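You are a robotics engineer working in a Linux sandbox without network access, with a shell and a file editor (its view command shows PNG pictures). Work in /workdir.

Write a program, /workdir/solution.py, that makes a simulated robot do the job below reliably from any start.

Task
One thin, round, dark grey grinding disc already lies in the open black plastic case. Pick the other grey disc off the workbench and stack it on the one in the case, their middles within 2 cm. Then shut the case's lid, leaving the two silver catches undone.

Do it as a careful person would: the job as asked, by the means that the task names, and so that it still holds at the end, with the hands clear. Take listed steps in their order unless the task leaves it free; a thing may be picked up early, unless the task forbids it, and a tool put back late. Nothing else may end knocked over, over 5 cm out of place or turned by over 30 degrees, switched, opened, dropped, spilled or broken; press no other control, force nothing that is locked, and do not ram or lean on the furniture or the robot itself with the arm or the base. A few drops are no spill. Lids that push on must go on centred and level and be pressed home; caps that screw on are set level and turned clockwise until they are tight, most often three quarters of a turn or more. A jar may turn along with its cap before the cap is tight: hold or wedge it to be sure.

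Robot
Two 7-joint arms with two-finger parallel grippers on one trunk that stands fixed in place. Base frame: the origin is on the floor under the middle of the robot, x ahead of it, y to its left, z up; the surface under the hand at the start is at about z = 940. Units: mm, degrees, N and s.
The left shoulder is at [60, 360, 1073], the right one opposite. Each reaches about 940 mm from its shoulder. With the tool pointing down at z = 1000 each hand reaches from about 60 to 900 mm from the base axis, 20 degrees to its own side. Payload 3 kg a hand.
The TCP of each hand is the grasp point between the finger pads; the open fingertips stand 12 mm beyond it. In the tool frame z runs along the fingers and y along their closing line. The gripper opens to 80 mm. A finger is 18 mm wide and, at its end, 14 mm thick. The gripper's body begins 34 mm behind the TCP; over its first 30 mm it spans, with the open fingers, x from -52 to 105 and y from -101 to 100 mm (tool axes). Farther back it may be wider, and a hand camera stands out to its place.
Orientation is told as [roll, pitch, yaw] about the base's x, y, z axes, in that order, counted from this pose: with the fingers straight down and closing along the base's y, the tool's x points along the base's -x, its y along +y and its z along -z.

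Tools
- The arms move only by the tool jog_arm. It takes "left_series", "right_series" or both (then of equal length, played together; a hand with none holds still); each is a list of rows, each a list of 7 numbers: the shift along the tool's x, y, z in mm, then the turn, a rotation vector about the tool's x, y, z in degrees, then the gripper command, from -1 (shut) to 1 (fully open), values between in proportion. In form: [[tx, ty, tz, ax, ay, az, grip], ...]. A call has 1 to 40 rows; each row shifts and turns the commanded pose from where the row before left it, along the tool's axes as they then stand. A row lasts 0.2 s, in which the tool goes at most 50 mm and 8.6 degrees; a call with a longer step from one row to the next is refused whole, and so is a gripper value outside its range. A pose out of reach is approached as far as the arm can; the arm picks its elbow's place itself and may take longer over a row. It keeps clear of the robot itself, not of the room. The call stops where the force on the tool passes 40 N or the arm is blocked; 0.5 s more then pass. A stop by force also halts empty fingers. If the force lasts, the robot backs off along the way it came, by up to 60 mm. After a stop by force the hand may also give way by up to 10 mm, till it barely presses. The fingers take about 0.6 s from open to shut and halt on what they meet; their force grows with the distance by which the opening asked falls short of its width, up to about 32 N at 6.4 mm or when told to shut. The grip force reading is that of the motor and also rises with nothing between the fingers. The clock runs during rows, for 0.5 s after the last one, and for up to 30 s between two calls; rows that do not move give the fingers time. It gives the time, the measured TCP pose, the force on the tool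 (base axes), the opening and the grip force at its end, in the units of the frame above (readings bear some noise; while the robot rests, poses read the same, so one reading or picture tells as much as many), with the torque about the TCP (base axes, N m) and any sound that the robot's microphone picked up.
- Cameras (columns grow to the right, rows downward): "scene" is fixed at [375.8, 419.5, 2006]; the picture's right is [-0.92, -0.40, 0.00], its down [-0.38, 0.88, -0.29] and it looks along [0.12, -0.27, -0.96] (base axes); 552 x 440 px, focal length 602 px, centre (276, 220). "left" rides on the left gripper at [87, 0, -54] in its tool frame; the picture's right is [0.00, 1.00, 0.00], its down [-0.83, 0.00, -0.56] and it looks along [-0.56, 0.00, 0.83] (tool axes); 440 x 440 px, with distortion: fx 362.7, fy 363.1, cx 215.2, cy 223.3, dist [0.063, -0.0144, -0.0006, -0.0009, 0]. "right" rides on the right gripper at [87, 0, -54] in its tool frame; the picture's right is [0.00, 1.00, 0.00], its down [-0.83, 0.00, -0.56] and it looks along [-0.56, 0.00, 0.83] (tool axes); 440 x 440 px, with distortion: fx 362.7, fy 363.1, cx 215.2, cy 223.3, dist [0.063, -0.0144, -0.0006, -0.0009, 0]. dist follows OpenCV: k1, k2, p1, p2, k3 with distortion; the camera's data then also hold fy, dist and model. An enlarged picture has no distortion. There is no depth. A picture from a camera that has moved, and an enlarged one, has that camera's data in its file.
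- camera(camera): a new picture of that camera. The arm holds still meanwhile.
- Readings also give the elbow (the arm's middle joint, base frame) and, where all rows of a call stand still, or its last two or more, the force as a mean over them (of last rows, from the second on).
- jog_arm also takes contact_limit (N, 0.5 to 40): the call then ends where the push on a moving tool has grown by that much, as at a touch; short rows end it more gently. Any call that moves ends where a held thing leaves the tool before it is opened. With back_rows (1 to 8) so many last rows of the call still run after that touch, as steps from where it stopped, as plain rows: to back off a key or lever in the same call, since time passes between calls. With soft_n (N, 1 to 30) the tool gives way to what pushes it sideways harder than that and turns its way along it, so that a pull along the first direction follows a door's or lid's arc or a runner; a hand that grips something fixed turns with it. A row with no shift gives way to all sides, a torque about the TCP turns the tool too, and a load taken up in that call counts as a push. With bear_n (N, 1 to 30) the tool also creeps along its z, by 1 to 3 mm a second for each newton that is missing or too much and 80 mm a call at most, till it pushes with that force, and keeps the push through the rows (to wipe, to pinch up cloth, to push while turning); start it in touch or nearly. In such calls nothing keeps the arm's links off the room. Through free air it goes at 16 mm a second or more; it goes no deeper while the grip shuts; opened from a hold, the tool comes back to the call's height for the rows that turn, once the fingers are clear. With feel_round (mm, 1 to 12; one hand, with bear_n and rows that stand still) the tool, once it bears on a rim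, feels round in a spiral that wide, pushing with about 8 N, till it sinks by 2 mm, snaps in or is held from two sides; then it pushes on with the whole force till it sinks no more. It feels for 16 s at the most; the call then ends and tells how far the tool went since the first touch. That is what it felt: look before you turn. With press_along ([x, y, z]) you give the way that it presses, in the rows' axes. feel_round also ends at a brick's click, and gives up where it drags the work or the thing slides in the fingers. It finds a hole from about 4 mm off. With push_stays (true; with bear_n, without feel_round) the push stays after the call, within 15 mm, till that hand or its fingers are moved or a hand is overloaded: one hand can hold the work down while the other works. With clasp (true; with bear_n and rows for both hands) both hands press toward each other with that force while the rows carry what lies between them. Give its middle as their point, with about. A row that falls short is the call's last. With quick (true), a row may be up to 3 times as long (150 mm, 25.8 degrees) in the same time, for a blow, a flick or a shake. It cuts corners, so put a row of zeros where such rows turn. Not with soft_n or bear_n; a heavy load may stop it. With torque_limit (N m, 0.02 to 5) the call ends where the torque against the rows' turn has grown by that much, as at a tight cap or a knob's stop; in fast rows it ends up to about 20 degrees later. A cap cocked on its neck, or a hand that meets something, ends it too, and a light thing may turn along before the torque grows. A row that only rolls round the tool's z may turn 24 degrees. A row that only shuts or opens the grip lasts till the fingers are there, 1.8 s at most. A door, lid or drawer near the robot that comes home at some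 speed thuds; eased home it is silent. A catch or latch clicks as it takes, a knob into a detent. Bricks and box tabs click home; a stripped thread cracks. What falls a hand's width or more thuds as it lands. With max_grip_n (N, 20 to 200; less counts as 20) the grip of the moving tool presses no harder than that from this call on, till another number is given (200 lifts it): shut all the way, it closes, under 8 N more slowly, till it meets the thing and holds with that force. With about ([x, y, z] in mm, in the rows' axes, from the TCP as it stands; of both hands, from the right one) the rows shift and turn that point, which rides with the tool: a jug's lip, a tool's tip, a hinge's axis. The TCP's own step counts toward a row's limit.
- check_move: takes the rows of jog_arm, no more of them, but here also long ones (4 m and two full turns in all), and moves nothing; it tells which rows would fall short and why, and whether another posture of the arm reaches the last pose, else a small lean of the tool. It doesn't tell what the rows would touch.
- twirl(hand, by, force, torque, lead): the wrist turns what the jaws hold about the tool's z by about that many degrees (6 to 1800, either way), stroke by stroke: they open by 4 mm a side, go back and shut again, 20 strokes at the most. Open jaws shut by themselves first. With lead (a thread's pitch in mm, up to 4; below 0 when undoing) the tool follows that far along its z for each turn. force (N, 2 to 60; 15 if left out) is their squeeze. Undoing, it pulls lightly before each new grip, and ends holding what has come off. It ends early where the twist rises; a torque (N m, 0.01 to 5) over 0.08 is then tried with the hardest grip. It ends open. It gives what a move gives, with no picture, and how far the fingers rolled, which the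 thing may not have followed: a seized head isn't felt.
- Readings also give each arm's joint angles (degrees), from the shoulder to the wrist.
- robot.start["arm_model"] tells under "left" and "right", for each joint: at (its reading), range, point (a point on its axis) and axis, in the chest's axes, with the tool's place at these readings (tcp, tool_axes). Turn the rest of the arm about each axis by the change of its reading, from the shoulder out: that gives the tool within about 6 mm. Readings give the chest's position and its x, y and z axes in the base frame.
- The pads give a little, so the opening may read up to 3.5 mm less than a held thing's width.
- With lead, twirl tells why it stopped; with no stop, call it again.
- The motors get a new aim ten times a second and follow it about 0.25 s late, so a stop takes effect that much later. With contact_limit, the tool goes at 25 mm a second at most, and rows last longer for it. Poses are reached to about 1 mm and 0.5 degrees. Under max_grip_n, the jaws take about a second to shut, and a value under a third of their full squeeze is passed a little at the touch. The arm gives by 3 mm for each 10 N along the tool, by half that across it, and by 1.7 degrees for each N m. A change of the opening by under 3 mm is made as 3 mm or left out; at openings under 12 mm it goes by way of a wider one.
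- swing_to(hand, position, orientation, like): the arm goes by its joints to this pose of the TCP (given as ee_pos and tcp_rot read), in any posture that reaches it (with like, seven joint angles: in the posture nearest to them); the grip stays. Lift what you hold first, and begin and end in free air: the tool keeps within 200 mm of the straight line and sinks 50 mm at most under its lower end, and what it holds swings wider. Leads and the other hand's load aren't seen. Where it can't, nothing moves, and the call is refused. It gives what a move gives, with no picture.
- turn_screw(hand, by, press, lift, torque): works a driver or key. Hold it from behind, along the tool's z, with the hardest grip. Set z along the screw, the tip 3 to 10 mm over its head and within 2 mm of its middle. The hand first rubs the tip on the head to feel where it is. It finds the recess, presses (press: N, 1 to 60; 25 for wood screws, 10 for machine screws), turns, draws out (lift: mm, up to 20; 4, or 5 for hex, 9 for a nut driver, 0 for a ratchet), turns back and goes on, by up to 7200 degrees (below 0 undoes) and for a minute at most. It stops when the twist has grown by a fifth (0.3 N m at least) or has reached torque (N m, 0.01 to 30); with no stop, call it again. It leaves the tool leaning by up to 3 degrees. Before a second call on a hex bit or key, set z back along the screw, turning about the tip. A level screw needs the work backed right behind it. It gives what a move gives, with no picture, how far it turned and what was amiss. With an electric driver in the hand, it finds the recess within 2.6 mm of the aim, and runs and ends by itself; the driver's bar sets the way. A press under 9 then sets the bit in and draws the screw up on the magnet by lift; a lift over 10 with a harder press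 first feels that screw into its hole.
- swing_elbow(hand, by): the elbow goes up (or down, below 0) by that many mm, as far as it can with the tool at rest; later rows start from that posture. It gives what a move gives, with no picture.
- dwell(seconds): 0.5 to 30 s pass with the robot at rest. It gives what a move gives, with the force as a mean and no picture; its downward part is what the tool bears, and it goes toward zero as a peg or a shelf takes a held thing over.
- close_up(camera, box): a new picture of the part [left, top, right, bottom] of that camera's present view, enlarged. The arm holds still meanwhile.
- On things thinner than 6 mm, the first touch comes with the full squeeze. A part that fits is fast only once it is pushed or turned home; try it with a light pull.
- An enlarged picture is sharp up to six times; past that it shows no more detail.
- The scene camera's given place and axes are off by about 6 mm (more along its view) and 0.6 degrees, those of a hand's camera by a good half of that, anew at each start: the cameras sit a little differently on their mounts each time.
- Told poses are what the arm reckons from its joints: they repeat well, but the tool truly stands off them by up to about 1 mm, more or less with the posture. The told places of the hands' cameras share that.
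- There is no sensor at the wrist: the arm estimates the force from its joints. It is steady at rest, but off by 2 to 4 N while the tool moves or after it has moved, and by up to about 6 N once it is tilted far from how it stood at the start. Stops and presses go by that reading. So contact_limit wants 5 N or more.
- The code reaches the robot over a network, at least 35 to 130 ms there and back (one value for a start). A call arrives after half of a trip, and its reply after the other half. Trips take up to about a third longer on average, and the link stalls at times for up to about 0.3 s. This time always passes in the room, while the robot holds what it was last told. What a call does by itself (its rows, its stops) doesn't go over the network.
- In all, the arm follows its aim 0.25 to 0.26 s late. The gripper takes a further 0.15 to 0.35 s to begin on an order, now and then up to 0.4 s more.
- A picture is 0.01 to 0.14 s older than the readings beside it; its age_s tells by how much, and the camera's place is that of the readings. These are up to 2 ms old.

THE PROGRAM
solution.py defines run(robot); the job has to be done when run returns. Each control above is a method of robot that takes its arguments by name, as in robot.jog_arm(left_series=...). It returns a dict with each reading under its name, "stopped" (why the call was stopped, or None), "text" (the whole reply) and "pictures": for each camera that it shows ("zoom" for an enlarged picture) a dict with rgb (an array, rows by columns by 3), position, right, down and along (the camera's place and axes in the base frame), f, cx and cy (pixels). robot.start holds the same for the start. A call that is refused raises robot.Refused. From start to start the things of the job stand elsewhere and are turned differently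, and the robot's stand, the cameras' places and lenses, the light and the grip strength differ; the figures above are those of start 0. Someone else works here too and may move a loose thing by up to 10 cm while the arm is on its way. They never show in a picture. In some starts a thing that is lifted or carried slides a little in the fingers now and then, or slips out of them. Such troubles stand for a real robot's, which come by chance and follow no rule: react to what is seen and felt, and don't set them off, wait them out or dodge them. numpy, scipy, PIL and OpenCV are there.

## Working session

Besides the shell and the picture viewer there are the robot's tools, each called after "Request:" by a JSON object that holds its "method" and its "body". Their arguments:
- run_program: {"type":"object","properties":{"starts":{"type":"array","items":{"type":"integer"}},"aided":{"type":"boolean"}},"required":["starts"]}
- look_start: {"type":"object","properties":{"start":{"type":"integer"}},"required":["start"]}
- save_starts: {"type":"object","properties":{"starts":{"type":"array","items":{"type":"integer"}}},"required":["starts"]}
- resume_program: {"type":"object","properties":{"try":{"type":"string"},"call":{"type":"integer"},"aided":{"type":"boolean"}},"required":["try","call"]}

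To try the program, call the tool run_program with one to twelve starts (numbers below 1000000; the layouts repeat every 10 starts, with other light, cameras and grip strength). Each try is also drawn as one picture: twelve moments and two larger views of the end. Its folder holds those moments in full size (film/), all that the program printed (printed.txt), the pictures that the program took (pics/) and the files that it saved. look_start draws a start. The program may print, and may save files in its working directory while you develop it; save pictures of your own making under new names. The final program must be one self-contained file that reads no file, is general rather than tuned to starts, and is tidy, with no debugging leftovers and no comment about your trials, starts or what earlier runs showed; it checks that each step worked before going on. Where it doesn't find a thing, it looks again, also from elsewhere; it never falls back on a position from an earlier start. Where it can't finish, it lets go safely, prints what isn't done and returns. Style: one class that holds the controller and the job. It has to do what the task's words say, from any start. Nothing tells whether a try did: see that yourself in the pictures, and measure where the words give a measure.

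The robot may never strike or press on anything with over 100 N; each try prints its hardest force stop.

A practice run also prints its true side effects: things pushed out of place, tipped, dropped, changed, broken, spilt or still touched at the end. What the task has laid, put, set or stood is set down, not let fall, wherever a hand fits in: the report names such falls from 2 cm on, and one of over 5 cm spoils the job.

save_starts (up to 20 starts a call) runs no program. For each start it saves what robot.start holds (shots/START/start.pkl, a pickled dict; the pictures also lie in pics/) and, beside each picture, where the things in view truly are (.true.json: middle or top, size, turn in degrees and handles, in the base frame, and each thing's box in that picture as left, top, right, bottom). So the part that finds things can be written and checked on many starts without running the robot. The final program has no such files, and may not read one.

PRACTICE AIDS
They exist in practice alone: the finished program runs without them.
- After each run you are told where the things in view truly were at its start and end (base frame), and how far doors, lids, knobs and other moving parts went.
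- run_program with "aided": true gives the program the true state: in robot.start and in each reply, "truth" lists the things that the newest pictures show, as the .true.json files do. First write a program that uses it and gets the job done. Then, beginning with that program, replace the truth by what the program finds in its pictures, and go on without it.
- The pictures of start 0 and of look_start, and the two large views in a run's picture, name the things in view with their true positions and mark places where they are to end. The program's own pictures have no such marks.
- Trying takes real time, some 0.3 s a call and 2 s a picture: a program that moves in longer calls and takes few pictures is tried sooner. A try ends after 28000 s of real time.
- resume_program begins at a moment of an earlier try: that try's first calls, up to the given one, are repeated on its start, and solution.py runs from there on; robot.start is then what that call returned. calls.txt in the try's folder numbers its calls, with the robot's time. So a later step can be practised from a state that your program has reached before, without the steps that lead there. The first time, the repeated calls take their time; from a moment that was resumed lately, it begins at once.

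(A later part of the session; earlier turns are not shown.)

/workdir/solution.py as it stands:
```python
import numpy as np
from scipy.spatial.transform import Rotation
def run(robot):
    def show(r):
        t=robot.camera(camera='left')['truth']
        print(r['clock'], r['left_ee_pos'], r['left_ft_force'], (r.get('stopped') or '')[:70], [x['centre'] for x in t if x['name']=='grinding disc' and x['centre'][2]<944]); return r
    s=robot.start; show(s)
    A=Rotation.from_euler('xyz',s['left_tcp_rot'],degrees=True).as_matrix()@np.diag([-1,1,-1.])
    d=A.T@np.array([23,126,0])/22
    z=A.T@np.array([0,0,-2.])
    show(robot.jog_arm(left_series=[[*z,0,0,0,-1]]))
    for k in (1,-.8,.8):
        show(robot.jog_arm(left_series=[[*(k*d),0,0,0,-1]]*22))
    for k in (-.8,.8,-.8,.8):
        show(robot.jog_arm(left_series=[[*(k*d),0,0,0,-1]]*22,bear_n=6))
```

```bash
cd /workdir && sed -n 421,900p dev/job.py
```

```text
        inside = np.vstack([self.circle(24, top, 12), self.circle(12, top, 6)])
        found = self.candidates(self.view(picture, 'case'), np.pad(spots, ((0, 0), (0, 1))),
                                inside, self.circle(36, top, 16), 20, count)
        return [pose[:2] for pose in found]

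    def lone_disc(self, picture):
        """The middle (x, y, height) of the top face of a single disc in the case, or None."""
        views, top = [self.view(picture, 'case')], self.CASE_FLOOR + self.DISC_THICKNESS
        for xy in self.case_discs(picture, 2):
            face, share = self.fit(views, lambda v: [self.disc_face(*v)], [*xy, top], 4, [1, 1, 3])
            if share > 0.85 and abs(face[2] - top) < 25:
                return face
        return None

    # ------------------------------------------------------------------ finding things

    def find_case(self):
        """Find the case, and the loose disc if it shows, and choose the hand."""
        for aside in (300, 400):
            for self.hand in ('right', 'left'):
                if self.side * self.xy[1] < aside:
                    self.move(self.leg([self.xy[0], self.side * aside], self.height))
            for camera in ('scene', 'left', 'right'):
                self.case = self.case_in(self.call('camera', camera=camera)['pictures'][camera])
                if self.case is not None:
                    disc = self.loose_disc = self.disc_in_scene()
                    self.hand = 'left' if self.case[1] + (0 if disc is None else disc[1]) > 0 else 'right'
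                    if self.calibrate():
                        return
        raise RuntimeError('the open case with a disc in it is not to be seen')

    def calibrate(self):
        """Find how the hand's camera sits, from how the disc in the case seems to shift as the
        hand turns about it. Then measure the case. Tell if all that worked."""
        self.mount_error = np.zeros(3)
        place, faces, axes = self.from_case([-20, 0]), [], []
        for yaw in (self.case[2], self.case[2] + 60 * self.side):
            self.travel(place, self.INSPECT, yaw)
            faces.append(self.lone_disc(self.picture()))
            if faces[-1] is None:
                return False
            axes.append(self.axes[:2, :2])
            place = faces[0][:2] + self.turn(60 * self.side) @ (self.xy - faces[0][:2])
        sideways = np.linalg.solve(axes[0] - axes[1], faces[0][:2] - faces[1][:2])
        if np.linalg.norm(sideways) > 20:
            return False
        along = self.CASE_FLOOR + self.DISC_THICKNESS - np.mean(faces, axis=0)[2]
        self.mount_error = np.array([*sideways, along])
        lid = self.measure_case()
        self.lower_disc = faces[0][:2] - axes[0] @ sideways
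        return lid is not None

    def measure_case(self):
        """Measure the case anew from above, searching for it if it has been moved. Give its lid's
        angle, or None if it isn't seen."""
        lower_disc = self.to_case(self.lower_disc)
        for _ in range(2):
            self.travel(self.from_case([-20, 0]), self.TRAVEL, self.case[2])
            picture = self.picture()
            fits = {lid: self.fit_case(picture, self.case, lid, 24) for lid in range(0, self.LID_OPEN + 1, 10)}
            lid = max(fits, key=lambda angle: fits[angle][1])
            seen = fits[lid][1] > 0.55
            pose = fits[lid][0] if seen else self.case_in(picture)
            if pose is not None:
                self.case = pose
                self.lower_disc = self.from_case(lower_disc)
            if seen:
                return lid
        return None

    def search_bench(self):
        """Look for the loose disc from one place after another."""
        for x, y, turn in ((0, 0, 0), (0, 180, 0), (0, 200, 50), (150, 250, 20), (60, 260, 100),
                           (0, 0, -50), (250, 0, 0)):
            self.travel(self.from_case([x, self.side * y]), self.TRAVEL, self.case[2] + self.side * turn)
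            found = self.bench_discs(self.picture(), self.xy, 500, 0.8)
            disc = found[0] if found else self.disc_in_scene()
            if disc is not None:
                return disc
        raise RuntimeError('the loose disc is not to be seen')

    def inspect_case(self):
        """Look into the case from two places. Give the top face (x, y, height, roll, pitch) of
        the upper disc, or None if only one disc is in there."""
        pictures = []
        for y in (-45, 45):
            self.travel(self.from_case([0, y]), self.INSPECT, self.case[2])
            pictures.append(self.picture())
        views = [self.view(picture, 'case') for picture in pictures]
        low = self.CASE_FLOOR + self.DISC_THICKNESS
        high = low + self.DISC_THICKNESS
        face, share = self.fit(views, lambda v: [self.disc_face(*v)], [*self.lower_disc, low], 4)
        whole = share > 0.9
        if whole and face[2] > (low + high) / 2:
            self.lower_disc = face[:2]
            return np.array([*face[:2], high, 0, 0])

        def pair(v):
            return [self.disc_face(*v[2:]), self.disc_face(*v[:2], low)]

        def shown(v):
            steps = np.hstack([self.outline_steps(view, pair(v), 2.5) for view in views])
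            return np.sum(steps > 0.25) / steps.shape[1], np.mean(steps[np.isfinite(steps)] > 0.25)

        guesses = [xy for picture in pictures for xy in self.case_discs(picture, 3)]
        guesses += [] if whole else list(self.lower_disc + self.circle(10, count=4)[:, :2])
        fits = []
        for xy in guesses:
            values = self.fit(views, pair, [*self.lower_disc, *xy, high], 8)[0]
            if np.linalg.norm(values[:2] - values[2:4]) > 0.8 * self.DISC_RADIUS:
                values = self.fit(views, pair, [*values, 0, 0], 5, [0.3, 0.3, 1, 1, 1, 3, 3])[0]
            else:
                values = self.fit(views, lambda v: pair([*v, high]), values[:4], 3)[0]
                values = np.array([*values, high, 0, 0])
            apart = np.linalg.norm(values[:2] - values[2:4]) > 1.5 * self.DISC_RADIUS
            if shown(values)[1] > 0.75 and (apart or not whole):
                fits.append(values)
        if not fits:
            return None
        best = max(fits, key=lambda v: shown(v)[0])
        self.lower_disc = best[:2]
        return best[2:]

    # ------------------------------------------------------------------ the disc

    def drag(self, start, top, by, **tilt):
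        """From hovering nearby, slide a disc with the shut fingertips bearing on its top."""
        self.set_opening(0)
        self.move(self.leg(self.xy, self.HOVER, **tilt),
                  self.leg(start, top + self.FINGERTIP + 10, step=10, **tilt))
        if self.touch_down(top + self.FINGERTIP - 6):
            self.try_move(self.shift([*by, 0], 6), bear_n=6)
        self.rise(self.HOVER)
        self.set_opening(80)

    def too_far(self, disc):
        return np.linalg.norm(disc - self.reachable(disc, self.CARRY)) > 1

    def drag_into_room(self, disc):
        """Slide the disc on the bench well into reach and away from the case's end, with the
        wrist leaning off the lid. Give its place as last seen, or None."""
        x, y = self.to_case(disc)
        away = np.sign(y)
        if abs(y) < 115:
            raise RuntimeError('the hand has no room at the loose disc')
        if self.too_far(disc):
            yaw, tilt = self.case[2], {'roll': -12 * away, 'pitch': -10}
        else:
            yaw, tilt = self.case[2] - 90 * away, {'pitch': -15}
        self.travel(self.from_case([x, away * max(abs(y), 185)]), self.HOVER, yaw)
        seen = self.disc_below()
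        if seen is None or np.linalg.norm(seen - disc) > 5:
            return seen
        by = self.reachable(self.from_case([x, away * max(abs(y) + 20, 270)]), self.INSPECT) - seen
        self.drag(seen + 14 * by / np.linalg.norm(by), self.DISC_THICKNESS, by, **tilt)
        seen = self.disc_below()
        self.measure_case()
        return seen

    def grip_on_bench(self, disc):
        """Try to close the fingers on the disc, looking again on the way down, since it may be
        moved. Give its place as last seen, or None."""
        yaw = self.grasp_yaw(disc)
        if yaw is None or self.too_far(disc):
            return self.drag_into_room(disc)
        self.travel(disc, self.HOVER, yaw)
        seen = self.disc_below()
        if seen is None or np.linalg.norm(seen - disc) > 5:
            return seen
        if self.wrist_over_lid():
            return self.drag_into_room(seen)
        self.move(self.leg(seen, self.PEEK, yaw, step=12))
        disc = self.disc_below()
        if disc is not None and np.linalg.norm(seen - disc) < 5:
            if not self.try_move(self.leg(disc, self.FINGERTIP + 9, yaw, step=4), contact_limit=10):
                self.touch_down(self.FINGERTIP - 6)
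            if self.height < self.FINGERTIP + 2.5:
                self.set_opening(0)
            disc = self.disc_below(least=0.3) if self.holding else None
            if disc is not None:
                self.in_hand = (disc - self.xy) @ self.turn(self.yaw)
                if abs(self.in_hand[0]) < 7:
                    return disc
            self.set_opening(80)
            self.grasp_turn = {0: -45, -45: 45, 45: 0}[self.grasp_turn]
        self.rise(self.HOVER)
        return self.disc_below()

    def grip_in_case(self, face):
        """Try to close the fingers on a disc that has fallen into the case."""
        x, y = self.to_case(face[:2])
        if abs(y) > 46:
            self.travel(face[:2], self.HOVER, self.case[2])
            self.drag(face[:2], face[2], self.from_case([x, 36 * np.sign(y)]) - face[:2])
            return
        roll = np.clip(face[3], -12, 12) if face[3] * y > 0 and abs(y) > 10 else 0.0
        tcp = self.from_case([x, y - 10 * np.sin(np.radians(roll))])
        lowest = face[2] - self.DISC_THICKNESS + self.FINGERTIP + 0.5
        self.travel(tcp, self.HOVER, self.case[2])
        self.set_opening(68)
        self.move(self.leg(tcp, self.CARRY + 10, self.case[2], 15, roll),
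                  self.leg(tcp, lowest + 14, self.case[2], 8, roll))
        if self.touch_down(lowest):
            self.jog([[0, 0, -0.7, 0, 0, 0]])
        self.set_opening(0)
        self.in_hand = np.zeros(2)
        if not self.holding:
            self.set_opening(68)
            self.rise(self.HOVER)
            self.set_opening(80)

    def set_on_lower_disc(self):
        """Carry the held disc to the one in the case and set it down. Tell if it got there."""
        heading = self.case[2]
        goal = self.lower_disc - self.turn(heading) @ self.in_hand
        rest = self.CASE_FLOOR + self.DISC_THICKNESS + self.FINGERTIP
        if self.over_case(self.xy):
            legs = [self.leg(self.xy, rest + 20, heading, 15), self.leg(goal, rest + 20, heading, 30)]
        else:
            way = self.way_round_lid(np.array([*goal, heading]))
            legs = [self.leg(self.xy, self.CARRY), *(self.leg(pose[:2], self.CARRY, pose[2]) for pose in way)]
        if not self.try_move(*legs, self.leg(goal, rest + 8, heading, 10)):
            self.touch_down(rest - 4)
        if self.holding and (self.height > rest + 14 or np.linalg.norm(self.xy - goal) > 10):
            raise RuntimeError('something is in the way of the disc')
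        arrived = self.holding
        if arrived:
            self.jog([[0, 0, -1, 0, 0, 0]])
            self.set_opening(68)
        self.rise(self.HOVER)
        self.set_opening(80)
        return arrived

    def stack_disc(self):
        """Fetch the disc from wherever it lies, till it is seen to be set down on the other."""
        set_down = False
        for _ in range(20):
            if self.holding:
                self.carried = True
                set_down = self.set_on_lower_disc()
                self.loose_disc = None if set_down else self.disc_below()
            elif self.loose_disc is not None:
                self.loose_disc = self.grip_on_bench(self.loose_disc)
            else:
                face = self.inspect_case() if self.carried else None
                if face is None:
                    self.loose_disc = self.search_bench()
                elif set_down and np.linalg.norm(face[:2] - self.lower_disc) < 12:
                    return
                else:
                    self.grip_in_case(face)
        raise RuntimeError('the disc does not get onto the other one')

    # ------------------------------------------------------------------ the lid

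    def lid_leg(self, angle, step):
        """The leg to where the shut fingertips bear on the lid when it stands at that angle."""
        x, z = self.HINGE + self.turn(-angle) @ [-116, self.LID_THICKNESS + 2.5]
        return self.leg(self.from_case([x + 9, 0]), z + self.FINGERTIP, self.case[2], step)

    def shut_lid(self):
        """Push the lid over from behind with the shut fingertips and press it home."""
        shut = self.CASE_HEIGHT + self.LID_THICKNESS + self.FINGERTIP
        lid = self.measure_case()
        if lid is None:
            raise RuntimeError('the case is not to be seen')
        angles = np.arange(min(lid + 20, self.LID_OPEN + 10), 0, -5)
        behind = self.lid_leg(angles[0] + 2, 15)
        self.travel(behind[0][:2], self.TRAVEL, self.case[2])
        self.set_opening(0)
        self.move(behind)
        if not self.try_move(*(self.lid_leg(angle, 6) for angle in angles), contact_limit=25):
            self.touch_down(shut - 8, force=15)
        pressed_home = abs(self.height - shut) < 3
        self.rise(self.TRAVEL)
        self.set_opening(80)
        if not (pressed_home and self.measure_case() == 0):
            raise RuntimeError('the lid does not shut')

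    # ------------------------------------------------------------------ the job

    def back_off(self):
        """Lift the hand clear, and open it unless it holds the disc."""
        self.try_move(self.shift([0, 0, max(self.HOVER - self.height, 20)], 15))
        if not self.holding:
            self.set_opening(80)

    def let_go(self):
        """Set down whatever is held where the hand is, and back off."""
        if self.holding:
            self.touch_down(self.FINGERTIP - 2)
            self.set_opening(68)
        self.back_off()

    def persist(self, step):
        """Do a step. After a mishap back off, look at things anew and begin it again."""
        for _ in range(2):
            try:
                return step()
            except RuntimeError as mishap:
                print(f'Trying again: {mishap}.')
                self.back_off()
                self.measure_case()
                self.loose_disc = None
        return step()

    def run(self):
        to_do = 'stack the disc and shut the lid'
        try:
            self.find_case()
            self.persist(self.stack_disc)
            to_do = 'shut the lid'
            self.persist(self.shut_lid)
            print('Done: the disc is stacked and the lid is shut.')
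        except (RuntimeError, self.robot.Refused) as reason:
            self.let_go()
            print(f'Not done: {to_do}; {reason}.')


def run(robot):
    DiscJob(robot).run()
```

```bash
cd /workdir && cp dev/job.py solution.py && cat dev/log.py && awk '{ if (length($0) > 110) print FILENAME": "FNR": "length($0) }' solution.py; python -m pyflakes solution.py 2>&1 | head
```

```text
class Logged(DiscJob):
    drop = None
    put = None
    ndrops = 1
    most = 200
    shots = []
    known = {}
    def call(self, control, **a):
        self.n = getattr(self, 'n', 0) + 1
        if self.n > self.most: raise SystemExit('too many calls')
        rep = super().call(control, **a)
        tr = rep.get('truth')
        if tr:
            for t in tr:
                if t['name'] == 'bit case': self.true_case = np.array([*t['centre'][:2], t['yaw'] + 90.])
        for k, p in (rep.get('pictures') or {}).items():
            self.shots.append(dict(cam=k, pic=p, truth=tr, hand=self.hand, axes=self.axes, err=self.mount_error.copy(), case=None if self.case is None else self.case.copy(), lower=self.lower_disc))
        s = (rep.get('stopped') or '')
        if s and 'changed' not in s:
            print('  t', rep['clock'], 'at', self.to_case(self.xy).round(), round(self.height, 1), s.split(':', 1)[-1][:40])
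        return rep
    def state(self):
        o = []
        for t in self.now.get('truth') or []:
            if t['name'].startswith('grinding'):
                x, y = self.to_case(t['centre'][:2]).round().astype(int)
                o.append('%s(%d,%d,%d t%d%s)' % (t['name'][9], x, y, t['centre'][2] - 940, t['tilt'], ' y%d' % (t['yaw'] + 10) if 'point' in t['name'] else ''))
        return ' '.join(sorted(o))
    def calibrate(self):
        ok = super().calibrate()
        print('calib', ok, self.mount_error.round(1), 'case', self.case.round(1), 'lower', None if self.lower_disc is None else self.lower_disc.round(1))
        if ok and self.put is not None:
            ps = []
            for y in (-45, 45):
                self.travel(self.from_case([0, y]), self.INSPECT, self.case[2]); ps.append(self.view(self.picture(), 'case'))
            print('single', self.fit(ps, lambda v: [self.disc_face(*v)], [*self.lower_disc, 9], 4)[0].round(1))
        return ok
    def inspect_case(self):
        f = super().inspect_case()
        print('insp', None if f is None else np.r_[self.to_case(f[:2]), f[2:]].round(1), 'low', self.to_case(self.lower_disc).round(1), self.state())
        return f
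    def grip_on_bench(self, disc):
        d = super().grip_on_bench(disc)
        print('bench', self.to_case(disc).round(), '->', None if d is None else self.to_case(d).round(), 'HELD %s yaw %d' % (self.in_hand.round(1), self.yaw) if self.holding else '')
        return d
    def grip_in_case(self, face):
        super().grip_in_case(face); print('incase', self.holding, round(self.height, 1), self.now[self.hand + '_gripper_width'])
    def search_bench(self):
        print('search', self.state()); return super().search_bench()
    def move(self, *legs):
        try: super().move(*legs)
        except RuntimeError:
            print('SHORT goal', self.to_case(legs[-1][0][:2]).round(), round(legs[-1][0][2] - 940), 'at', self.to_case(self.xy).round(), round(self.height), np.round(self.now[self.hand + '_tcp_rot']), self.joints.round(), self.now['text'][:300].replace('\n', ' ')); raise
    def set_opening(self, o):
        if o == 80 and self.height < 60 and not self.put: print('  open at', round(self.height, 1), self.now[self.hand + '_gripper_width'], self.in_hand.round(1))
        super().set_opening(o)
    def drag(self, *a, **k):
        b = self.state(); super().drag(*a, **k); self.picture(); print('drag', np.round(a[2]), b, '=>', self.state())
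    def touch_down(self, *a, **k):
        r = super().touch_down(*a, **k)
        return r
    def set_on_lower_disc(self):
        self.puts = getattr(self, 'puts', 0) + 1
        if self.put and self.puts <= len(self.put):
            x, y, turn, push = self.put[self.puts - 1]
            xy = self.from_case([x, y]); yaw = self.case[2] + turn
            self.move(self.leg(self.xy, 30))
            if not self.try_move(self.leg(xy, 30, yaw), self.leg(xy, 16, yaw, 8)):
                self.touch_down(8)
            self.set_opening(80); self.rise(self.HOVER)
            d = self.disc_below()
            if d is not None and np.any(push):
                p = self.from_case(push) - self.case[:2]; n = p / np.linalg.norm(p)
                self.drag(d - 12 * n, 5, p, **(dict(pitch=-15) if turn else dict(pitch=-10, roll=-12)))
            print('PUT', self.state()); return False
        if self.drop and not self.over_case(self.xy):
            import random
            self.drops = getattr(self, 'drops', 0) + 1
            u = random.uniform(*self.drop); h = self.case[2]
            way = self.way_round_lid(np.array([*self.from_case([2, -40]), h]))
            if self.drops <= self.ndrops:
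                rows = []; jog = self.jog
                self.jog = lambda r, **k: rows.extend(r)
                self.try_move(self.leg(self.xy, self.CARRY), *(self.leg(p[:2], self.CARRY, p[2]) for p in way[:-1]), self.leg(self.from_case([2, u + 98]), self.CARRY, h), self.leg(self.from_case([2, u + 98 - 48.5 * min(4, int((u + 140) / 48.5))]), self.CARRY, h))
                self.jog = jog; n = min(4, int((u + 140) / 48.5))
                self.call('jog_arm', **{self.hand + '_series': [[*map(float, r), -1 if i < len(rows) - n else 1] for i, r in enumerate(rows)]})
                self.opening = 80; self.rise(self.HOVER); self.set_opening(68); self.set_opening(80)
                self.picture(); print('DROP', round(u), self.state()); return False
        return super().set_on_lower_disc()
    def run(self):
        import pickle
        try: super().run()
        finally: pickle.dump(self.shots, open('shots.pkl', 'wb'))


def run(robot):
    Logged(robot).run()
solution.py: 480: 111
python3.13: No module named pyflakes
```

Request:
{"method": "run_program", "body": {"starts": [200,201,202,203,204,205,206,207,208,209]}}

```text
start 200: the program ran to its end; ended at 247 s after 138 calls; force stops 0; side effects: none; picture: runs/022_start200/film.png
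truly, at the start (base frame, mm): grinding disc middle [660.0, 464.0, 942.0], turned 163.0 degrees; grinding disc middle [495.0, 95.0, 946.0], turned 180.0 degrees; bit case lid middle [599.0, 117.0, 1054.0], turned to 110.0 degrees (shut 0.0, open 110.0); right catch of the bit case middle [408.0, 48.0, 970.0], turned to 70.0 degrees (shut 0.0, open 70.0); brown paper middle [412.0, -80.0, 941.0], its own corners [[446.0, 23.0, 940.0], [361.0, 16.0, 940.0], [378.0, -183.0, 940.0], [463.0, -176.0, 940.0]], 100% lying open; left catch of the bit case middle [444.0, 248.0, 970.0], turned to 70.0 degrees (shut 0.0, open 70.0); bit case middle [500.0, 135.0, 967.0], turned -100.0 degrees; grinding point middle [504.0, 165.0, 951.0], turned -10.0 degrees
truly, at the end (base frame, mm): grinding disc middle [495.0, 94.0, 951.0], turned 160.0 degrees; bit case lid middle [499.0, 135.0, 1009.0], turned to -0.0 degrees (shut 0.0, open 110.0); bit case middle [500.0, 135.0, 967.0], turned -100.0 degrees; right catch of the bit case middle [408.0, 48.0, 970.0], turned to 70.0 degrees (shut 0.0, open 70.0); left catch of the bit case middle [444.0, 248.0, 970.0], turned to 70.0 degrees (shut 0.0, open 70.0); brown paper middle [412.0, -80.0, 941.0], its own corners [[446.0, 23.0, 940.0], [361.0, 16.0, 940.0], [378.0, -183.0, 940.0], [463.0, -176.0, 940.0]], 100% lying open; rag middle [571.0, -297.0, 954.0], its own corners [[580.0, -276.0, 941.0], [488.0, -247.0, 941.0], [577.0, -405.0, 941.0], [700.0, -310.0, 941.0]], 27% lying open
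truly, parts that move: bit case lid turns from 0 (shut) to 110 (open) degrees: 110 at the start, -0 to 110 on the way, -0 at the end; right catch of the bit case turns from 0 (shut) to 70 (open) degrees: 70 at the start, 70 to 70 on the way, 70 at the end; left catch of the bit case turns from 0 (shut) to 70 (open) degrees: 70 at the start, 70 to 70 on the way, 70 at the end; radio volume knob turns from 0 (shut) to 270 (open) degrees: 0 at the start, 0 to 0 on the way, 0 at the end; radio tuning knob turns from 0 (shut) to 270 (open) degrees: 0 at the start, 0 to 0 on the way, 0 at the end
Done: the disc is stacked and the lid is shut.

start 201: the program ran to its end; ended at 78 s after 50 calls; force stops 0; side effects: none; picture: runs/022_start201/film.png
truly, at the start (base frame, mm): grinding disc middle [598.0, 312.0, 942.0], turned 115.0 degrees; grinding disc middle [445.0, 95.0, 946.0], turned 180.0 degrees; bit case lid middle [549.0, 117.0, 1054.0], turned to 110.0 degrees (shut 0.0, open 110.0); right catch of the bit case middle [358.0, 48.0, 970.0], turned to 70.0 degrees (shut 0.0, open 70.0); left catch of the bit case middle [394.0, 248.0, 970.0], turned to 70.0 degrees (shut 0.0, open 70.0); brown paper middle [362.0, -80.0, 941.0], its own corners [[396.0, 23.0, 940.0], [311.0, 16.0, 940.0], [328.0, -183.0, 940.0], [413.0, -176.0, 940.0]], 100% lying open; bit case middle [450.0, 135.0, 967.0], turned -100.0 degrees; grinding point middle [454.0, 165.0, 951.0], turned -10.0 degrees; grinding point middle [459.0, 194.0, 951.0], turned -10.0 degrees
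truly, at the end (base frame, mm): grinding disc middle [449.0, 96.0, 951.0], turned -171.0 degrees; bit case lid middle [449.0, 135.0, 1009.0], turned to -0.0 degrees (shut 0.0, open 110.0); bit case middle [450.0, 135.0, 967.0], turned -100.0 degrees; left catch of the bit case middle [394.0, 248.0, 970.0], turned to 70.0 degrees (shut 0.0, open 70.0); right catch of the bit case middle [358.0, 48.0, 970.0], turned to 70.0 degrees (shut 0.0, open 70.0); brown paper middle [362.0, -80.0, 941.0], its own corners [[396.0, 23.0, 940.0], [311.0, 16.0, 940.0], [328.0, -183.0, 940.0], [413.0, -176.0, 940.0]], 100% lying open; rag middle [521.0, -297.0, 954.0], its own corners [[530.0, -276.0, 941.0], [438.0, -247.0, 941.0], [527.0, -405.0, 941.0], [650.0, -310.0, 941.0]], 27% lying open
truly, parts that move: bit case lid turns from 0 (shut) to 110 (open) degrees: 110 at the start, -0 to 110 on the way, -0 at the end; right catch of the bit case turns from 0 (shut) to 70 (open) degrees: 70 at the start, 70 to 70 on the way, 70 at the end; left catch of the bit case turns from 0 (shut) to 70 (open) degrees: 70 at the start, 70 to 70 on the way, 70 at the end; radio volume knob turns from 0 (shut) to 270 (open) degrees: 0 at the start, 0 to 0 on the way, 0 at the end; radio tuning knob turns from 0 (shut) to 270 (open) degrees: 0 at the start, 0 to 0 on the way, 0 at the end
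Done: the disc is stacked and the lid is shut.

start 202: the program ran to its end; ended at 82 s after 50 calls; force stops 0; side effects: none; picture: runs/022_start202/film.png
truly, at the start (base frame, mm): grinding disc middle [750.0, 594.0, 942.0], turned -104.0 degrees; grinding disc middle [545.0, 145.0, 946.0], turned 180.0 degrees; bit case lid middle [649.0, 167.0, 1054.0], turned to 110.0 degrees (shut 0.0, open 110.0); right catch of the bit case middle [458.0, 98.0, 970.0], turned to 70.0 degrees (shut 0.0, open 70.0); brown paper middle [462.0, -30.0, 941.0], its own corners [[496.0, 73.0, 940.0], [411.0, 66.0, 940.0], [428.0, -133.0, 940.0], [513.0, -126.0, 940.0]], 100% lying open; bit case middle [550.0, 185.0, 967.0], turned -100.0 degrees; left catch of the bit case middle [494.0, 298.0, 970.0], turned to 70.0 degrees (shut 0.0, open 70.0); grinding point middle [554.0, 215.0, 951.0], turned -10.0 degrees; rag middle [621.0, -247.0, 954.0], its own corners [[630.0, -226.0, 941.0], [539.0, -197.0, 941.0], [627.0, -354.0, 941.0], [750.0, -260.0, 941.0]], 27% lying open; grinding point middle [559.0, 244.0, 951.0], turned -10.0 degrees
truly, at the end (base frame, mm): grinding disc middle [546.0, 146.0, 951.0], turned -105.0 degrees; bit case lid middle [549.0, 185.0, 1009.0], turned to -0.0 degrees (shut 0.0, open 110.0); bit case middle [550.0, 185.0, 967.0], turned -100.0 degrees; right catch of the bit case middle [458.0, 98.0, 970.0], turned to 70.0 degrees (shut 0.0, open 70.0); left catch of the bit case middle [493.0, 298.0, 970.0], turned to 70.0 degrees (shut 0.0, open 70.0); brown paper middle [462.0, -30.0, 941.0], its own corners [[496.0, 73.0, 940.0], [411.0, 66.0, 940.0], [428.0, -133.0, 940.0], [513.0, -126.0, 940.0]], 100%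 lying open; rag middle [621.0, -247.0, 954.0], its own corners [[630.0, -226.0, 941.0], [539.0, -197.0, 941.0], [627.0, -354.0, 941.0], [750.0, -260.0, 941.0]], 27% lying open; squeeze bottle middle [725.0, -520.0, 1060.0], turned -180.0 degrees
truly, parts that move: bit case lid turns from 0 (shut) to 110 (open) degrees: 110 at the start, -0 to 110 on the way, -0 at the end; right catch of the bit case turns from 0 (shut) to 70 (open) degrees: 70 at the start, 70 to 70 on the way, 70 at the end; left catch of the bit case turns from 0 (shut) to 70 (open) degrees: 70 at the start, 70 to 70 on the way, 70 at the end; radio volume knob turns from 0 (shut) to 270 (open) degrees: 0 at the start, 0 to 0 on the way, 0 at the end; radio tuning knob turns from 0 (shut) to 270 (open) degrees: 0 at the start, 0 to 0 on the way, 0 at the end
Done: the disc is stacked and the lid is shut.

start 203: the program ran to its end; ended at 82 s after 53 calls; force stops 0; side effects: none; picture: runs/022_start203/film.png
truly, at the start (base frame, mm): grinding disc middle [588.0, 352.0, 942.0], turned -19.0 degrees; grinding disc middle [495.0, 45.0, 946.0], turned 180.0 degrees; bit case lid middle [599.0, 67.0, 1054.0], turned to 110.0 degrees (shut 0.0, open 110.0); right catch of the bit case middle [408.0, -2.0, 970.0], turned to 70.0 degrees (shut 0.0, open 70.0); left catch of the bit case middle [444.0, 198.0, 970.0], turned to 70.0 degrees (shut 0.0, open 70.0); brown paper middle [412.0, -130.0, 941.0], its own corners [[446.0, -27.0, 940.0], [361.0, -34.0, 940.0], [378.0, -233.0, 940.0], [463.0, -226.0, 940.0]], 100% lying open; bit case middle [500.0, 85.0, 967.0], turned -100.0 degrees; grinding point middle [504.0, 115.0, 951.0], turned -10.0 degrees; grinding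 point middle [509.0, 144.0, 951.0], turned -10.0 degrees
truly, at the end (base frame, mm): grinding disc middle [497.0, 45.0, 951.0], turned -23.0 degrees; bit case lid middle [499.0, 85.0, 1009.0], turned to -0.0 degrees (shut 0.0, open 110.0); bit case middle [500.0, 85.0, 967.0], turned -100.0 degrees; left catch of the bit case middle [444.0, 198.0, 970.0], turned to 70.0 degrees (shut 0.0, open 70.0); right catch of the bit case middle [408.0, -2.0, 970.0], turned to 70.0 degrees (shut 0.0, open 70.0); brown paper middle [412.0, -130.0, 941.0], its own corners [[446.0, -27.0, 940.0], [361.0, -34.0, 940.0], [378.0, -233.0, 940.0], [463.0, -226.0, 940.0]], 100% lying open; rag middle [571.0, -347.0, 954.0], its own corners [[580.0, -326.0, 941.0], [489.0, -297.0, 941.0], [577.0, -454.0, 941.0], [700.0, -360.0, 941.0]], 27% lying open
truly, parts that move: bit case lid turns from 0 (shut) to 110 (open) degrees: 110 at the start, -0 to 110 on the way, -0 at the end; right catch of the bit case turns from 0 (shut) to 70 (open) degrees: 70 at the start, 70 to 70 on the way, 70 at the end; left catch of the bit case turns from 0 (shut) to 70 (open) degrees: 70 at the start, 70 to 70 on the way, 70 at the end; radio volume knob turns from 0 (shut) to 270 (open) degrees: 0 at the start, 0 to 0 on the way, 0 at the end; radio tuning knob turns from 0 (shut) to 270 (open) degrees: 0 at the start, 0 to 0 on the way, 0 at the end
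Done: the disc is stacked and the lid is shut.

start 204: the program ran to its end; ended at 83 s after 52 calls; force stops 0; side effects: none; picture: runs/022_start204/film.png
truly, at the start (base frame, mm): grinding disc middle [521.0, 316.0, 942.0], turned 79.0 degrees; grinding disc middle [445.0, 95.0, 946.0], turned 180.0 degrees; bit case lid middle [549.0, 117.0, 1054.0], turned to 110.0 degrees (shut 0.0, open 110.0); left catch of the bit case middle [394.0, 248.0, 970.0], turned to 70.0 degrees (shut 0.0, open 70.0); grinding point middle [459.0, 194.0, 951.0], turned -10.0 degrees; right catch of the bit case middle [358.0, 48.0, 970.0], turned to 70.0 degrees (shut 0.0, open 70.0); grinding point middle [454.0, 165.0, 951.0], turned -10.0 degrees; bit case middle [450.0, 135.0, 967.0], turned -100.0 degrees; brown paper middle [362.0, -80.0, 941.0], its own corners [[396.0, 23.0, 940.0], [311.0, 16.0, 940.0], [328.0, -183.0, 940.0], [413.0, -176.0, 940.0]], 100% lying open
truly, at the end (base frame, mm): grinding disc middle [447.0, 97.0, 951.0], turned 165.0 degrees; bit case lid middle [449.0, 135.0, 1009.0], turned to -0.0 degrees (shut 0.0, open 110.0); bit case middle [450.0, 135.0, 967.0], turned -100.0 degrees; right catch of the bit case middle [358.0, 48.0, 970.0], turned to 70.0 degrees (shut 0.0, open 70.0); left catch of the bit case middle [394.0, 248.0, 970.0], turned to 70.0 degrees (shut 0.0, open 70.0); brown paper middle [362.0, -80.0, 941.0], its own corners [[396.0, 23.0, 940.0], [311.0, 16.0, 940.0], [328.0, -183.0, 940.0], [413.0, -176.0, 940.0]], 100% lying open; rag middle [521.0, -297.0, 954.0], its own corners [[530.0, -276.0, 941.0], [438.0, -247.0, 941.0], [527.0, -405.0, 941.0], [650.0, -310.0, 941.0]], 27% lying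 open
truly, parts that move: bit case lid turns from 0 (shut) to 110 (open) degrees: 110 at the start, -0 to 110 on the way, -0 at the end; left catch of the bit case turns from 0 (shut) to 70 (open) degrees: 70 at the start, 70 to 70 on the way, 70 at the end; right catch of the bit case turns from 0 (shut) to 70 (open) degrees: 70 at the start, 70 to 70 on the way, 70 at the end; radio volume knob turns from 0 (shut) to 270 (open) degrees: 0 at the start, 0 to 0 on the way, 0 at the end; radio tuning knob turns from 0 (shut) to 270 (open) degrees: 0 at the start, 0 to 0 on the way, 0 at the end
Done: the disc is stacked and the lid is shut.

start 205: the program ran to its end; ended at 121 s after 74 calls; force stops 0; side effects: none; picture: runs/022_start205/film.png
truly, at the start (base frame, mm): grinding disc middle [713.0, 404.0, 942.0], turned 140.0 degrees; grinding disc middle [445.0, 145.0, 946.0], turned 180.0 degrees; bit case lid middle [550.0, 167.0, 1054.0], turned to 110.0 degrees (shut 0.0, open 110.0); left catch of the bit case middle [394.0, 298.0, 970.0], turned to 70.0 degrees (shut 0.0, open 70.0); grinding point middle [459.0, 244.0, 951.0], turned -10.0 degrees; right catch of the bit case middle [358.0, 98.0, 970.0], turned to 70.0 degrees (shut 0.0, open 70.0); grinding point middle [454.0, 215.0, 951.0], turned -10.0 degrees; bit case middle [450.0, 185.0, 967.0], turned -100.0 degrees; brown paper middle [362.0, -30.0, 941.0], its own corners [[396.0, 73.0, 940.0], [311.0, 66.0, 940.0], [328.0, -133.0, 940.0], [413.0, -126.0, 940.0]], 100% lying open
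truly, at the end (base frame, mm): grinding disc middle [445.0, 162.0, 951.0], turned 142.0 degrees; bit case lid middle [449.0, 185.0, 1009.0], turned to -0.0 degrees (shut 0.0, open 110.0); bit case middle [450.0, 185.0, 967.0], turned -100.0 degrees; right catch of the bit case middle [358.0, 98.0, 970.0], turned to 70.0 degrees (shut 0.0, open 70.0); left catch of the bit case middle [394.0, 298.0, 970.0], turned to 70.0 degrees (shut 0.0, open 70.0); brown paper middle [362.0, -30.0, 941.0], its own corners [[396.0, 73.0, 940.0], [311.0, 66.0, 940.0], [328.0, -133.0, 940.0], [413.0, -126.0, 940.0]], 100% lying open; rag middle [521.0, -247.0, 954.0], its own corners [[530.0, -226.0, 941.0], [438.0, -197.0, 941.0], [527.0, -355.0, 941.0], [650.0, -260.0, 941.0]], 27% lying open
truly, parts that move: bit case lid turns from 0 (shut) to 110 (open) degrees: 110 at the start, -0 to 110 on the way, -0 at the end; left catch of the bit case turns from 0 (shut) to 70 (open) degrees: 70 at the start, 70 to 70 on the way, 70 at the end; right catch of the bit case turns from 0 (shut) to 70 (open) degrees: 70 at the start, 70 to 70 on the way, 70 at the end; radio volume knob turns from 0 (shut) to 270 (open) degrees: 0 at the start, 0 to 0 on the way, 0 at the end; radio tuning knob turns from 0 (shut) to 270 (open) degrees: 0 at the start, 0 to 0 on the way, 0 at the end
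Done: the disc is stacked and the lid is shut.

start 206: the program ran to its end; ended at 80 s after 50 calls; force stops 0; side effects: none; picture: runs/022_start206/film.png
truly, at the start (base frame, mm): grinding disc middle [528.0, 480.0, 942.0], turned -103.0 degrees; grinding disc middle [495.0, 95.0, 946.0], turned 180.0 degrees; bit case lid middle [599.0, 117.0, 1054.0], turned to 110.0 degrees (shut 0.0, open 110.0); right catch of the bit case middle [408.0, 48.0, 970.0], turned to 70.0 degrees (shut 0.0, open 70.0); left catch of the bit case middle [444.0, 248.0, 970.0], turned to 70.0 degrees (shut 0.0, open 70.0); bit case middle [500.0, 135.0, 967.0], turned -100.0 degrees; brown paper middle [412.0, -80.0, 941.0], its own corners [[446.0, 23.0, 940.0], [361.0, 16.0, 940.0], [378.0, -183.0, 940.0], [463.0, -176.0, 940.0]], 100% lying open; grinding point middle [504.0, 165.0, 951.0], turned -10.0 degrees; grinding point middle [509.0, 194.0, 951.0], turned -10.0 degrees; rag middle [571.0, -297.0, 954.0], its own corners [[580.0, -276.0, 941.0], [489.0, -247.0, 941.0], [577.0, -404.0, 941.0], [700.0, -310.0, 941.0]], 27% lying open
truly, at the end (base frame, mm): grinding disc middle [496.0, 96.0, 951.0], turned -103.0 degrees; bit case lid middle [499.0, 135.0, 1009.0], turned to -0.0 degrees (shut 0.0, open 110.0); bit case middle [500.0, 135.0, 967.0], turned -100.0 degrees; left catch of the bit case middle [443.0, 248.0, 970.0], turned to 70.0 degrees (shut 0.0, open 70.0); right catch of the bit case middle [408.0, 48.0, 970.0], turned to 70.0 degrees (shut 0.0, open 70.0); rag middle [571.0, -297.0, 954.0], its own corners [[580.0, -276.0, 941.0], [489.0, -247.0, 941.0], [577.0, -404.0, 941.0], [700.0, -310.0, 941.0]], 27% lying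 open; brown paper middle [412.0, -80.0, 941.0], its own corners [[446.0, 23.0, 940.0], [361.0, 16.0, 940.0], [378.0, -183.0, 940.0], [463.0, -176.0, 940.0]], 100% lying open; squeeze bottle middle [675.0, -570.0, 1060.0], turned -180.0 degrees
truly, parts that move: bit case lid turns from 0 (shut) to 110 (open) degrees: 110 at the start, -0 to 110 on the way, -0 at the end; right catch of the bit case turns from 0 (shut) to 70 (open) degrees: 70 at the start, 70 to 70 on the way, 70 at the end; left catch of the bit case turns from 0 (shut) to 70 (open) degrees: 70 at the start, 70 to 70 on the way, 70 at the end; radio volume knob turns from 0 (shut) to 270 (open) degrees: 0 at the start, 0 to 0 on the way, 0 at the end; radio tuning knob turns from 0 (shut) to 270 (open) degrees: 0 at the start, 0 to 0 on the way, 0 at the end
Done: the disc is stacked and the lid is shut.

start 207: the program ran to its end; ended at 80 s after 50 calls; force stops 0; side effects: none; picture: runs/022_start207/film.png
truly, at the start (base frame, mm): grinding disc middle [803.0, 317.0, 942.0], turned 131.0 degrees; grinding disc middle [545.0, 95.0, 946.0], turned 180.0 degrees; bit case lid middle [649.0, 117.0, 1054.0], turned to 110.0 degrees (shut 0.0, open 110.0); right catch of the bit case middle [458.0, 48.0, 970.0], turned to 70.0 degrees (shut 0.0, open 70.0); brown paper middle [462.0, -80.0, 941.0], its own corners [[496.0, 23.0, 940.0], [411.0, 16.0, 940.0], [428.0, -183.0, 940.0], [513.0, -176.0, 940.0]], 100% lying open; left catch of the bit case middle [494.0, 248.0, 970.0], turned to 70.0 degrees (shut 0.0, open 70.0); bit case middle [550.0, 135.0, 967.0], turned -100.0 degrees; rag middle [621.0, -297.0, 954.0], its own corners [[630.0, -276.0, 941.0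], [539.0, -247.0, 941.0], [627.0, -404.0, 941.0], [750.0, -310.0, 941.0]], 27% lying open; grinding point middle [554.0, 165.0, 951.0], turned -10.0 degrees
truly, at the end (base frame, mm): grinding disc middle [547.0, 95.0, 951.0], turned 132.0 degrees; bit case lid middle [549.0, 135.0, 1009.0], turned to -0.0 degrees (shut 0.0, open 110.0); bit case middle [550.0, 135.0, 967.0], turned -100.0 degrees; right catch of the bit case middle [458.0, 48.0, 970.0], turned to 70.0 degrees (shut 0.0, open 70.0); left catch of the bit case middle [494.0, 248.0, 970.0], turned to 70.0 degrees (shut 0.0, open 70.0); brown paper middle [462.0, -80.0, 941.0], its own corners [[496.0, 23.0, 940.0], [411.0, 16.0, 940.0], [428.0, -183.0, 940.0], [513.0, -176.0, 940.0]], 100% lying open; rag middle [621.0, -297.0, 954.0], its own corners [[630.0, -276.0, 941.0], [539.0, -247.0, 941.0], [627.0, -404.0, 941.0], [750.0, -310.0, 941.0]], 27% lying open
truly, parts that move: bit case lid turns from 0 (shut) to 110 (open) degrees: 110 at the start, -0 to 110 on the way, -0 at the end; right catch of the bit case turns from 0 (shut) to 70 (open) degrees: 70 at the start, 70 to 70 on the way, 70 at the end; left catch of the bit case turns from 0 (shut) to 70 (open) degrees: 70 at the start, 70 to 70 on the way, 70 at the end; radio volume knob turns from 0 (shut) to 270 (open) degrees: 0 at the start, 0 to 0 on the way, 0 at the end; radio tuning knob turns from 0 (shut) to 270 (open) degrees: 0 at the start, 0 to 0 on the way, 0 at the end
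Done: the disc is stacked and the lid is shut.

start 208: the program ran to its end; ended at 83 s after 52 calls; force stops 0; side effects: none; picture: runs/022_start208/film.png
truly, at the start (base frame, mm): grinding disc middle [705.0, 423.0, 942.0], turned -4.0 degrees; grinding disc middle [445.0, 95.0, 946.0], turned 180.0 degrees; bit case lid middle [549.0, 117.0, 1054.0], turned to 110.0 degrees (shut 0.0, open 110.0); left catch of the bit case middle [394.0, 248.0, 970.0], turned to 70.0 degrees (shut 0.0, open 70.0); grinding point middle [459.0, 194.0, 951.0], turned -10.0 degrees; grinding point middle [454.0, 165.0, 951.0], turned -10.0 degrees; bit case middle [450.0, 135.0, 967.0], turned -100.0 degrees; right catch of the bit case middle [358.0, 48.0, 970.0], turned to 70.0 degrees (shut 0.0, open 70.0); brown paper middle [362.0, -80.0, 941.0], its own corners [[396.0, 23.0, 940.0], [311.0, 16.0, 940.0], [328.0, -183.0, 940.0], [413.0, -176.0, 940.0]], 100% lying open
truly, at the end (base frame, mm): grinding disc middle [446.0, 96.0, 951.0], turned -4.0 degrees; bit case lid middle [449.0, 135.0, 1009.0], turned to -0.0 degrees (shut 0.0, open 110.0); bit case middle [450.0, 135.0, 967.0], turned -100.0 degrees; right catch of the bit case middle [358.0, 48.0, 970.0], turned to 70.0 degrees (shut 0.0, open 70.0); left catch of the bit case middle [394.0, 248.0, 970.0], turned to 70.0 degrees (shut 0.0, open 70.0); brown paper middle [362.0, -80.0, 941.0], its own corners [[396.0, 23.0, 940.0], [311.0, 16.0, 940.0], [328.0, -183.0, 940.0], [413.0, -176.0, 940.0]], 100% lying open; rag middle [521.0, -297.0, 954.0], its own corners [[530.0, -276.0, 941.0], [439.0, -247.0, 941.0], [527.0, -404.0, 941.0], [650.0, -310.0, 941.0]], 27% lying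 open
truly, parts that move: bit case lid turns from 0 (shut) to 110 (open) degrees: 110 at the start, -0 to 110 on the way, -0 at the end; left catch of the bit case turns from 0 (shut) to 70 (open) degrees: 70 at the start, 70 to 70 on the way, 70 at the end; right catch of the bit case turns from 0 (shut) to 70 (open) degrees: 70 at the start, 70 to 70 on the way, 70 at the end; radio volume knob turns from 0 (shut) to 270 (open) degrees: 0 at the start, 0 to 0 on the way, 0 at the end; radio tuning knob turns from 0 (shut) to 270 (open) degrees: 0 at the start, 0 to 0 on the way, 0 at the end
Done: the disc is stacked and the lid is shut.

start 209: the program ran to its end; ended at 79 s after 47 calls; force stops 0; side effects: none; picture: runs/022_start209/film.png
truly, at the start (base frame, mm): grinding disc middle [489.0, 652.0, 942.0], turned -89.0 degrees; grinding disc middle [445.0, 145.0, 946.0], turned 180.0 degrees; bit case lid middle [549.0, 167.0, 1054.0], turned to 110.0 degrees (shut 0.0, open 110.0); right catch of the bit case middle [358.0, 98.0, 970.0], turned to 70.0 degrees (shut 0.0, open 70.0); bit case middle [450.0, 185.0, 967.0], turned -100.0 degrees; brown paper middle [362.0, -30.0, 941.0], its own corners [[396.0, 73.0, 940.0], [311.0, 66.0, 940.0], [328.0, -133.0, 940.0], [413.0, -126.0, 940.0]], 100% lying open; grinding point middle [454.0, 215.0, 951.0], turned -10.0 degrees; grinding point middle [459.0, 244.0, 951.0], turned -10.0 degrees; left catch of the bit case middle [394.0, 298.0, 970.0], turned to 70.0 degrees (shut 0.0, open 70.0); rag middle [521.0, -247.0, 954.0], its own corners [[530.0, -226.0, 941.0], [439.0, -197.0, 941.0], [527.0, -354.0, 941.0], [650.0, -260.0, 941.0]], 27% lying open
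truly, at the end (base frame, mm): grinding disc middle [445.0, 145.0, 951.0], turned -90.0 degrees; bit case lid middle [449.0, 185.0, 1009.0], turned to -0.0 degrees (shut 0.0, open 110.0); bit case middle [450.0, 185.0, 967.0], turned -100.0 degrees; right catch of the bit case middle [358.0, 98.0, 970.0], turned to 70.0 degrees (shut 0.0, open 70.0); left catch of the bit case middle [394.0, 298.0, 970.0], turned to 70.0 degrees (shut 0.0, open 70.0); rag middle [521.0, -247.0, 954.0], its own corners [[530.0, -226.0, 941.0], [439.0, -197.0, 941.0], [527.0, -354.0, 941.0], [650.0, -260.0, 941.0]], 27% lying open; brown paper middle [362.0, -30.0, 941.0], its own corners [[396.0, 73.0, 940.0], [311.0, 66.0, 940.0], [328.0, -133.0, 940.0], [413.0, -126.0, 940.0]], 100% lying open; squeeze bottle middle [625.0, -520.0, 1060.0], turned -180.0 degrees
truly, parts that move: bit case lid turns from 0 (shut) to 110 (open) degrees: 110 at the start, -0 to 110 on the way, -0 at the end; right catch of the bit case turns from 0 (shut) to 70 (open) degrees: 70 at the start, 70 to 70 on the way, 70 at the end; left catch of the bit case turns from 0 (shut) to 70 (open) degrees: 70 at the start, 70 to 70 on the way, 70 at the end; radio volume knob turns from 0 (shut) to 270 (open) degrees: 0 at the start, 0 to 0 on the way, 0 at the end; radio tuning knob turns from 0 (shut) to 270 (open) degrees: 0 at the start, 0 to 0 on the way, 0 at the end
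Done: the disc is stacked and the lid is shut.
```

View /workdir/runs/022_start205/film.png

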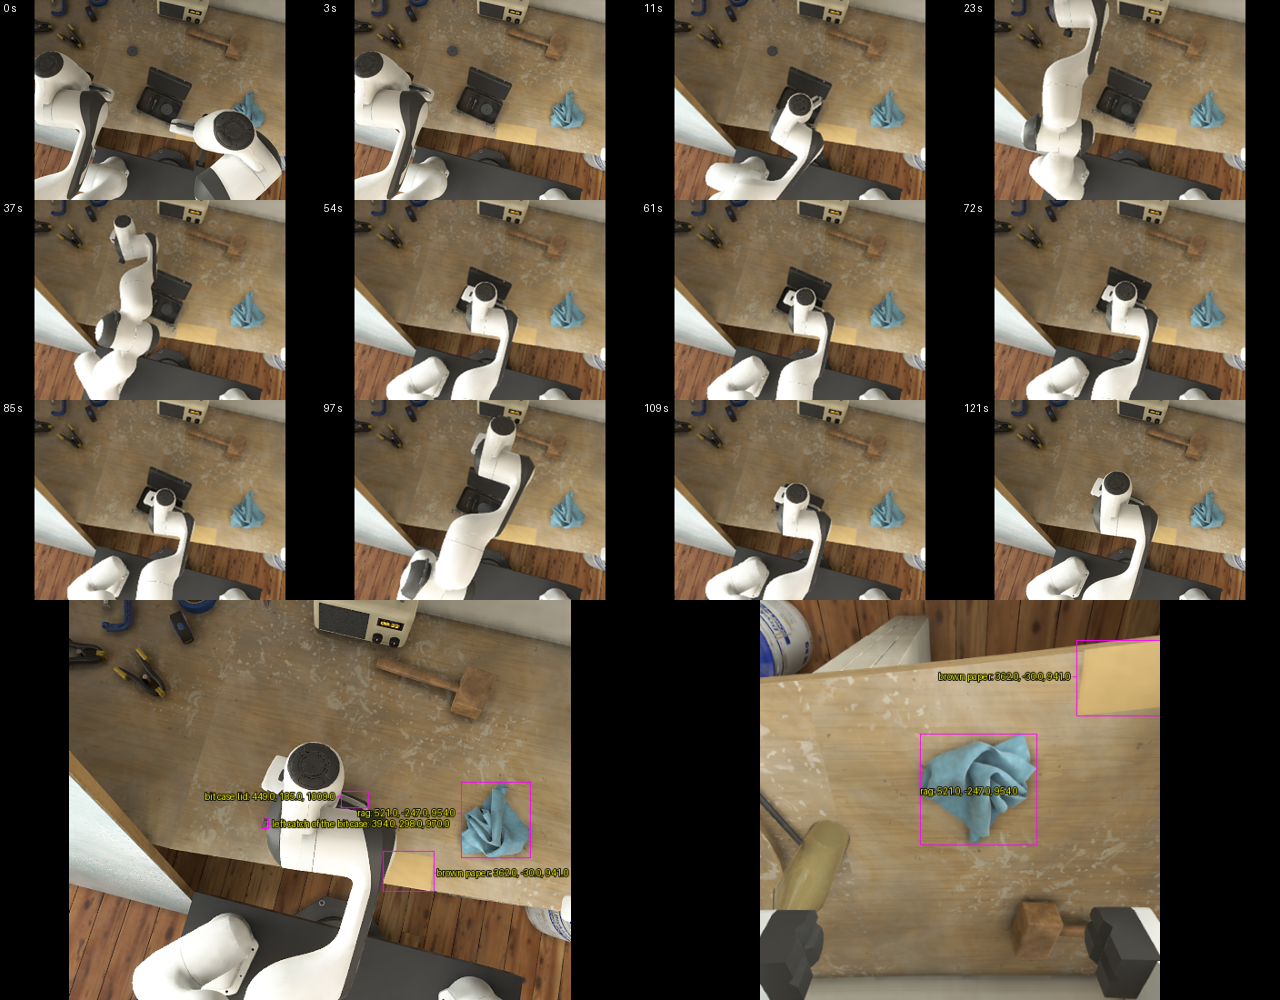

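```bash
cd /workdir && cut -c1-170 runs/022_start205/calls.txt | sed -n 15,80p; ls runs/022_start205 runs/022_start205/pics | head -70
```

```text
15 22.5 s swing_to
16 24.0 s swing_to
17 25.7 s jog_arm
18 25.8 s camera
19 27.5 s jog_arm
20 27.5 s camera
21 30.4 s jog_arm
22 30.4 s camera
23 32.1 s jog_arm
24 35.2 s jog_arm
25 37.1 s jog_arm
26 37.1 s camera
27 41.2 s jog_arm
28 42.1 s jog_arm
29 43.7 s jog_arm
30 43.8 s camera
31 45.1 s jog_arm
32 45.1 s camera
33 46.5 s jog_arm
34 46.6 s camera
35 54.1 s jog_arm
36 55.3 s jog_arm
37 57.7 s jog_arm
38 60.9 s jog_arm
39 61.7 s jog_arm
40 63.3 s jog_arm
41 64.8 s jog_arm
42 66.2 s jog_arm
43 67.6 s jog_arm
44 68.8 s jog_arm
45 68.8 s camera
46 70.2 s jog_arm
47 70.3 s camera
48 71.7 s jog_arm
49 73.1 s jog_arm
50 75.5 s jog_arm
51 78.8 s jog_arm
52 80.7 s jog_arm
53 82.3 s jog_arm
54 84.9 s jog_arm
55 85.7 s jog_arm
56 86.8 s jog_arm
57 88.2 s jog_arm
58 89.6 s jog_arm
59 90.8 s jog_arm
60 90.8 s camera
61 92.2 s jog_arm
62 92.3 s camera
63 93.7 s jog_arm
64 93.8 s camera
65 96.7 s jog_arm
66 98.5 s jog_arm
67 100.5 s jog_arm
68 109.4 s jog_arm
69 111.5 s jog_arm
70 116.1 s jog_arm
71 118.0 s jog_arm
72 119.6 s jog_arm
73 120.5 s jog_arm
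74 120.6 s camera
runs/022_start205:
calls.txt
film
film.png
pics
printed.txt
solution.py

runs/022_start205/pics:
000_left.json
000_left.png
000_right.json
000_right.png
000_scene.json
000_scene.png
002_scene.json
002_scene.png
003_scene.json
003_scene.png
004_zoom.json
004_zoom.png
007_left.json
007_left.png
010_left.json
010_left.png
012_left.json
012_left.png
021_left.json
021_left.png
023_left.json
023_left.png
026_left.json
026_left.png
031_left.json
031_left.png
036_left.json
036_left.png
038_left.json
038_left.png
040_left.json
040_left.png
054_left.json
054_left.png
056_left.json
056_left.png
073_left.json
073_left.png
075_left.json
075_left.png
077_left.json
077_left.png
090_left.json
090_left.png
```

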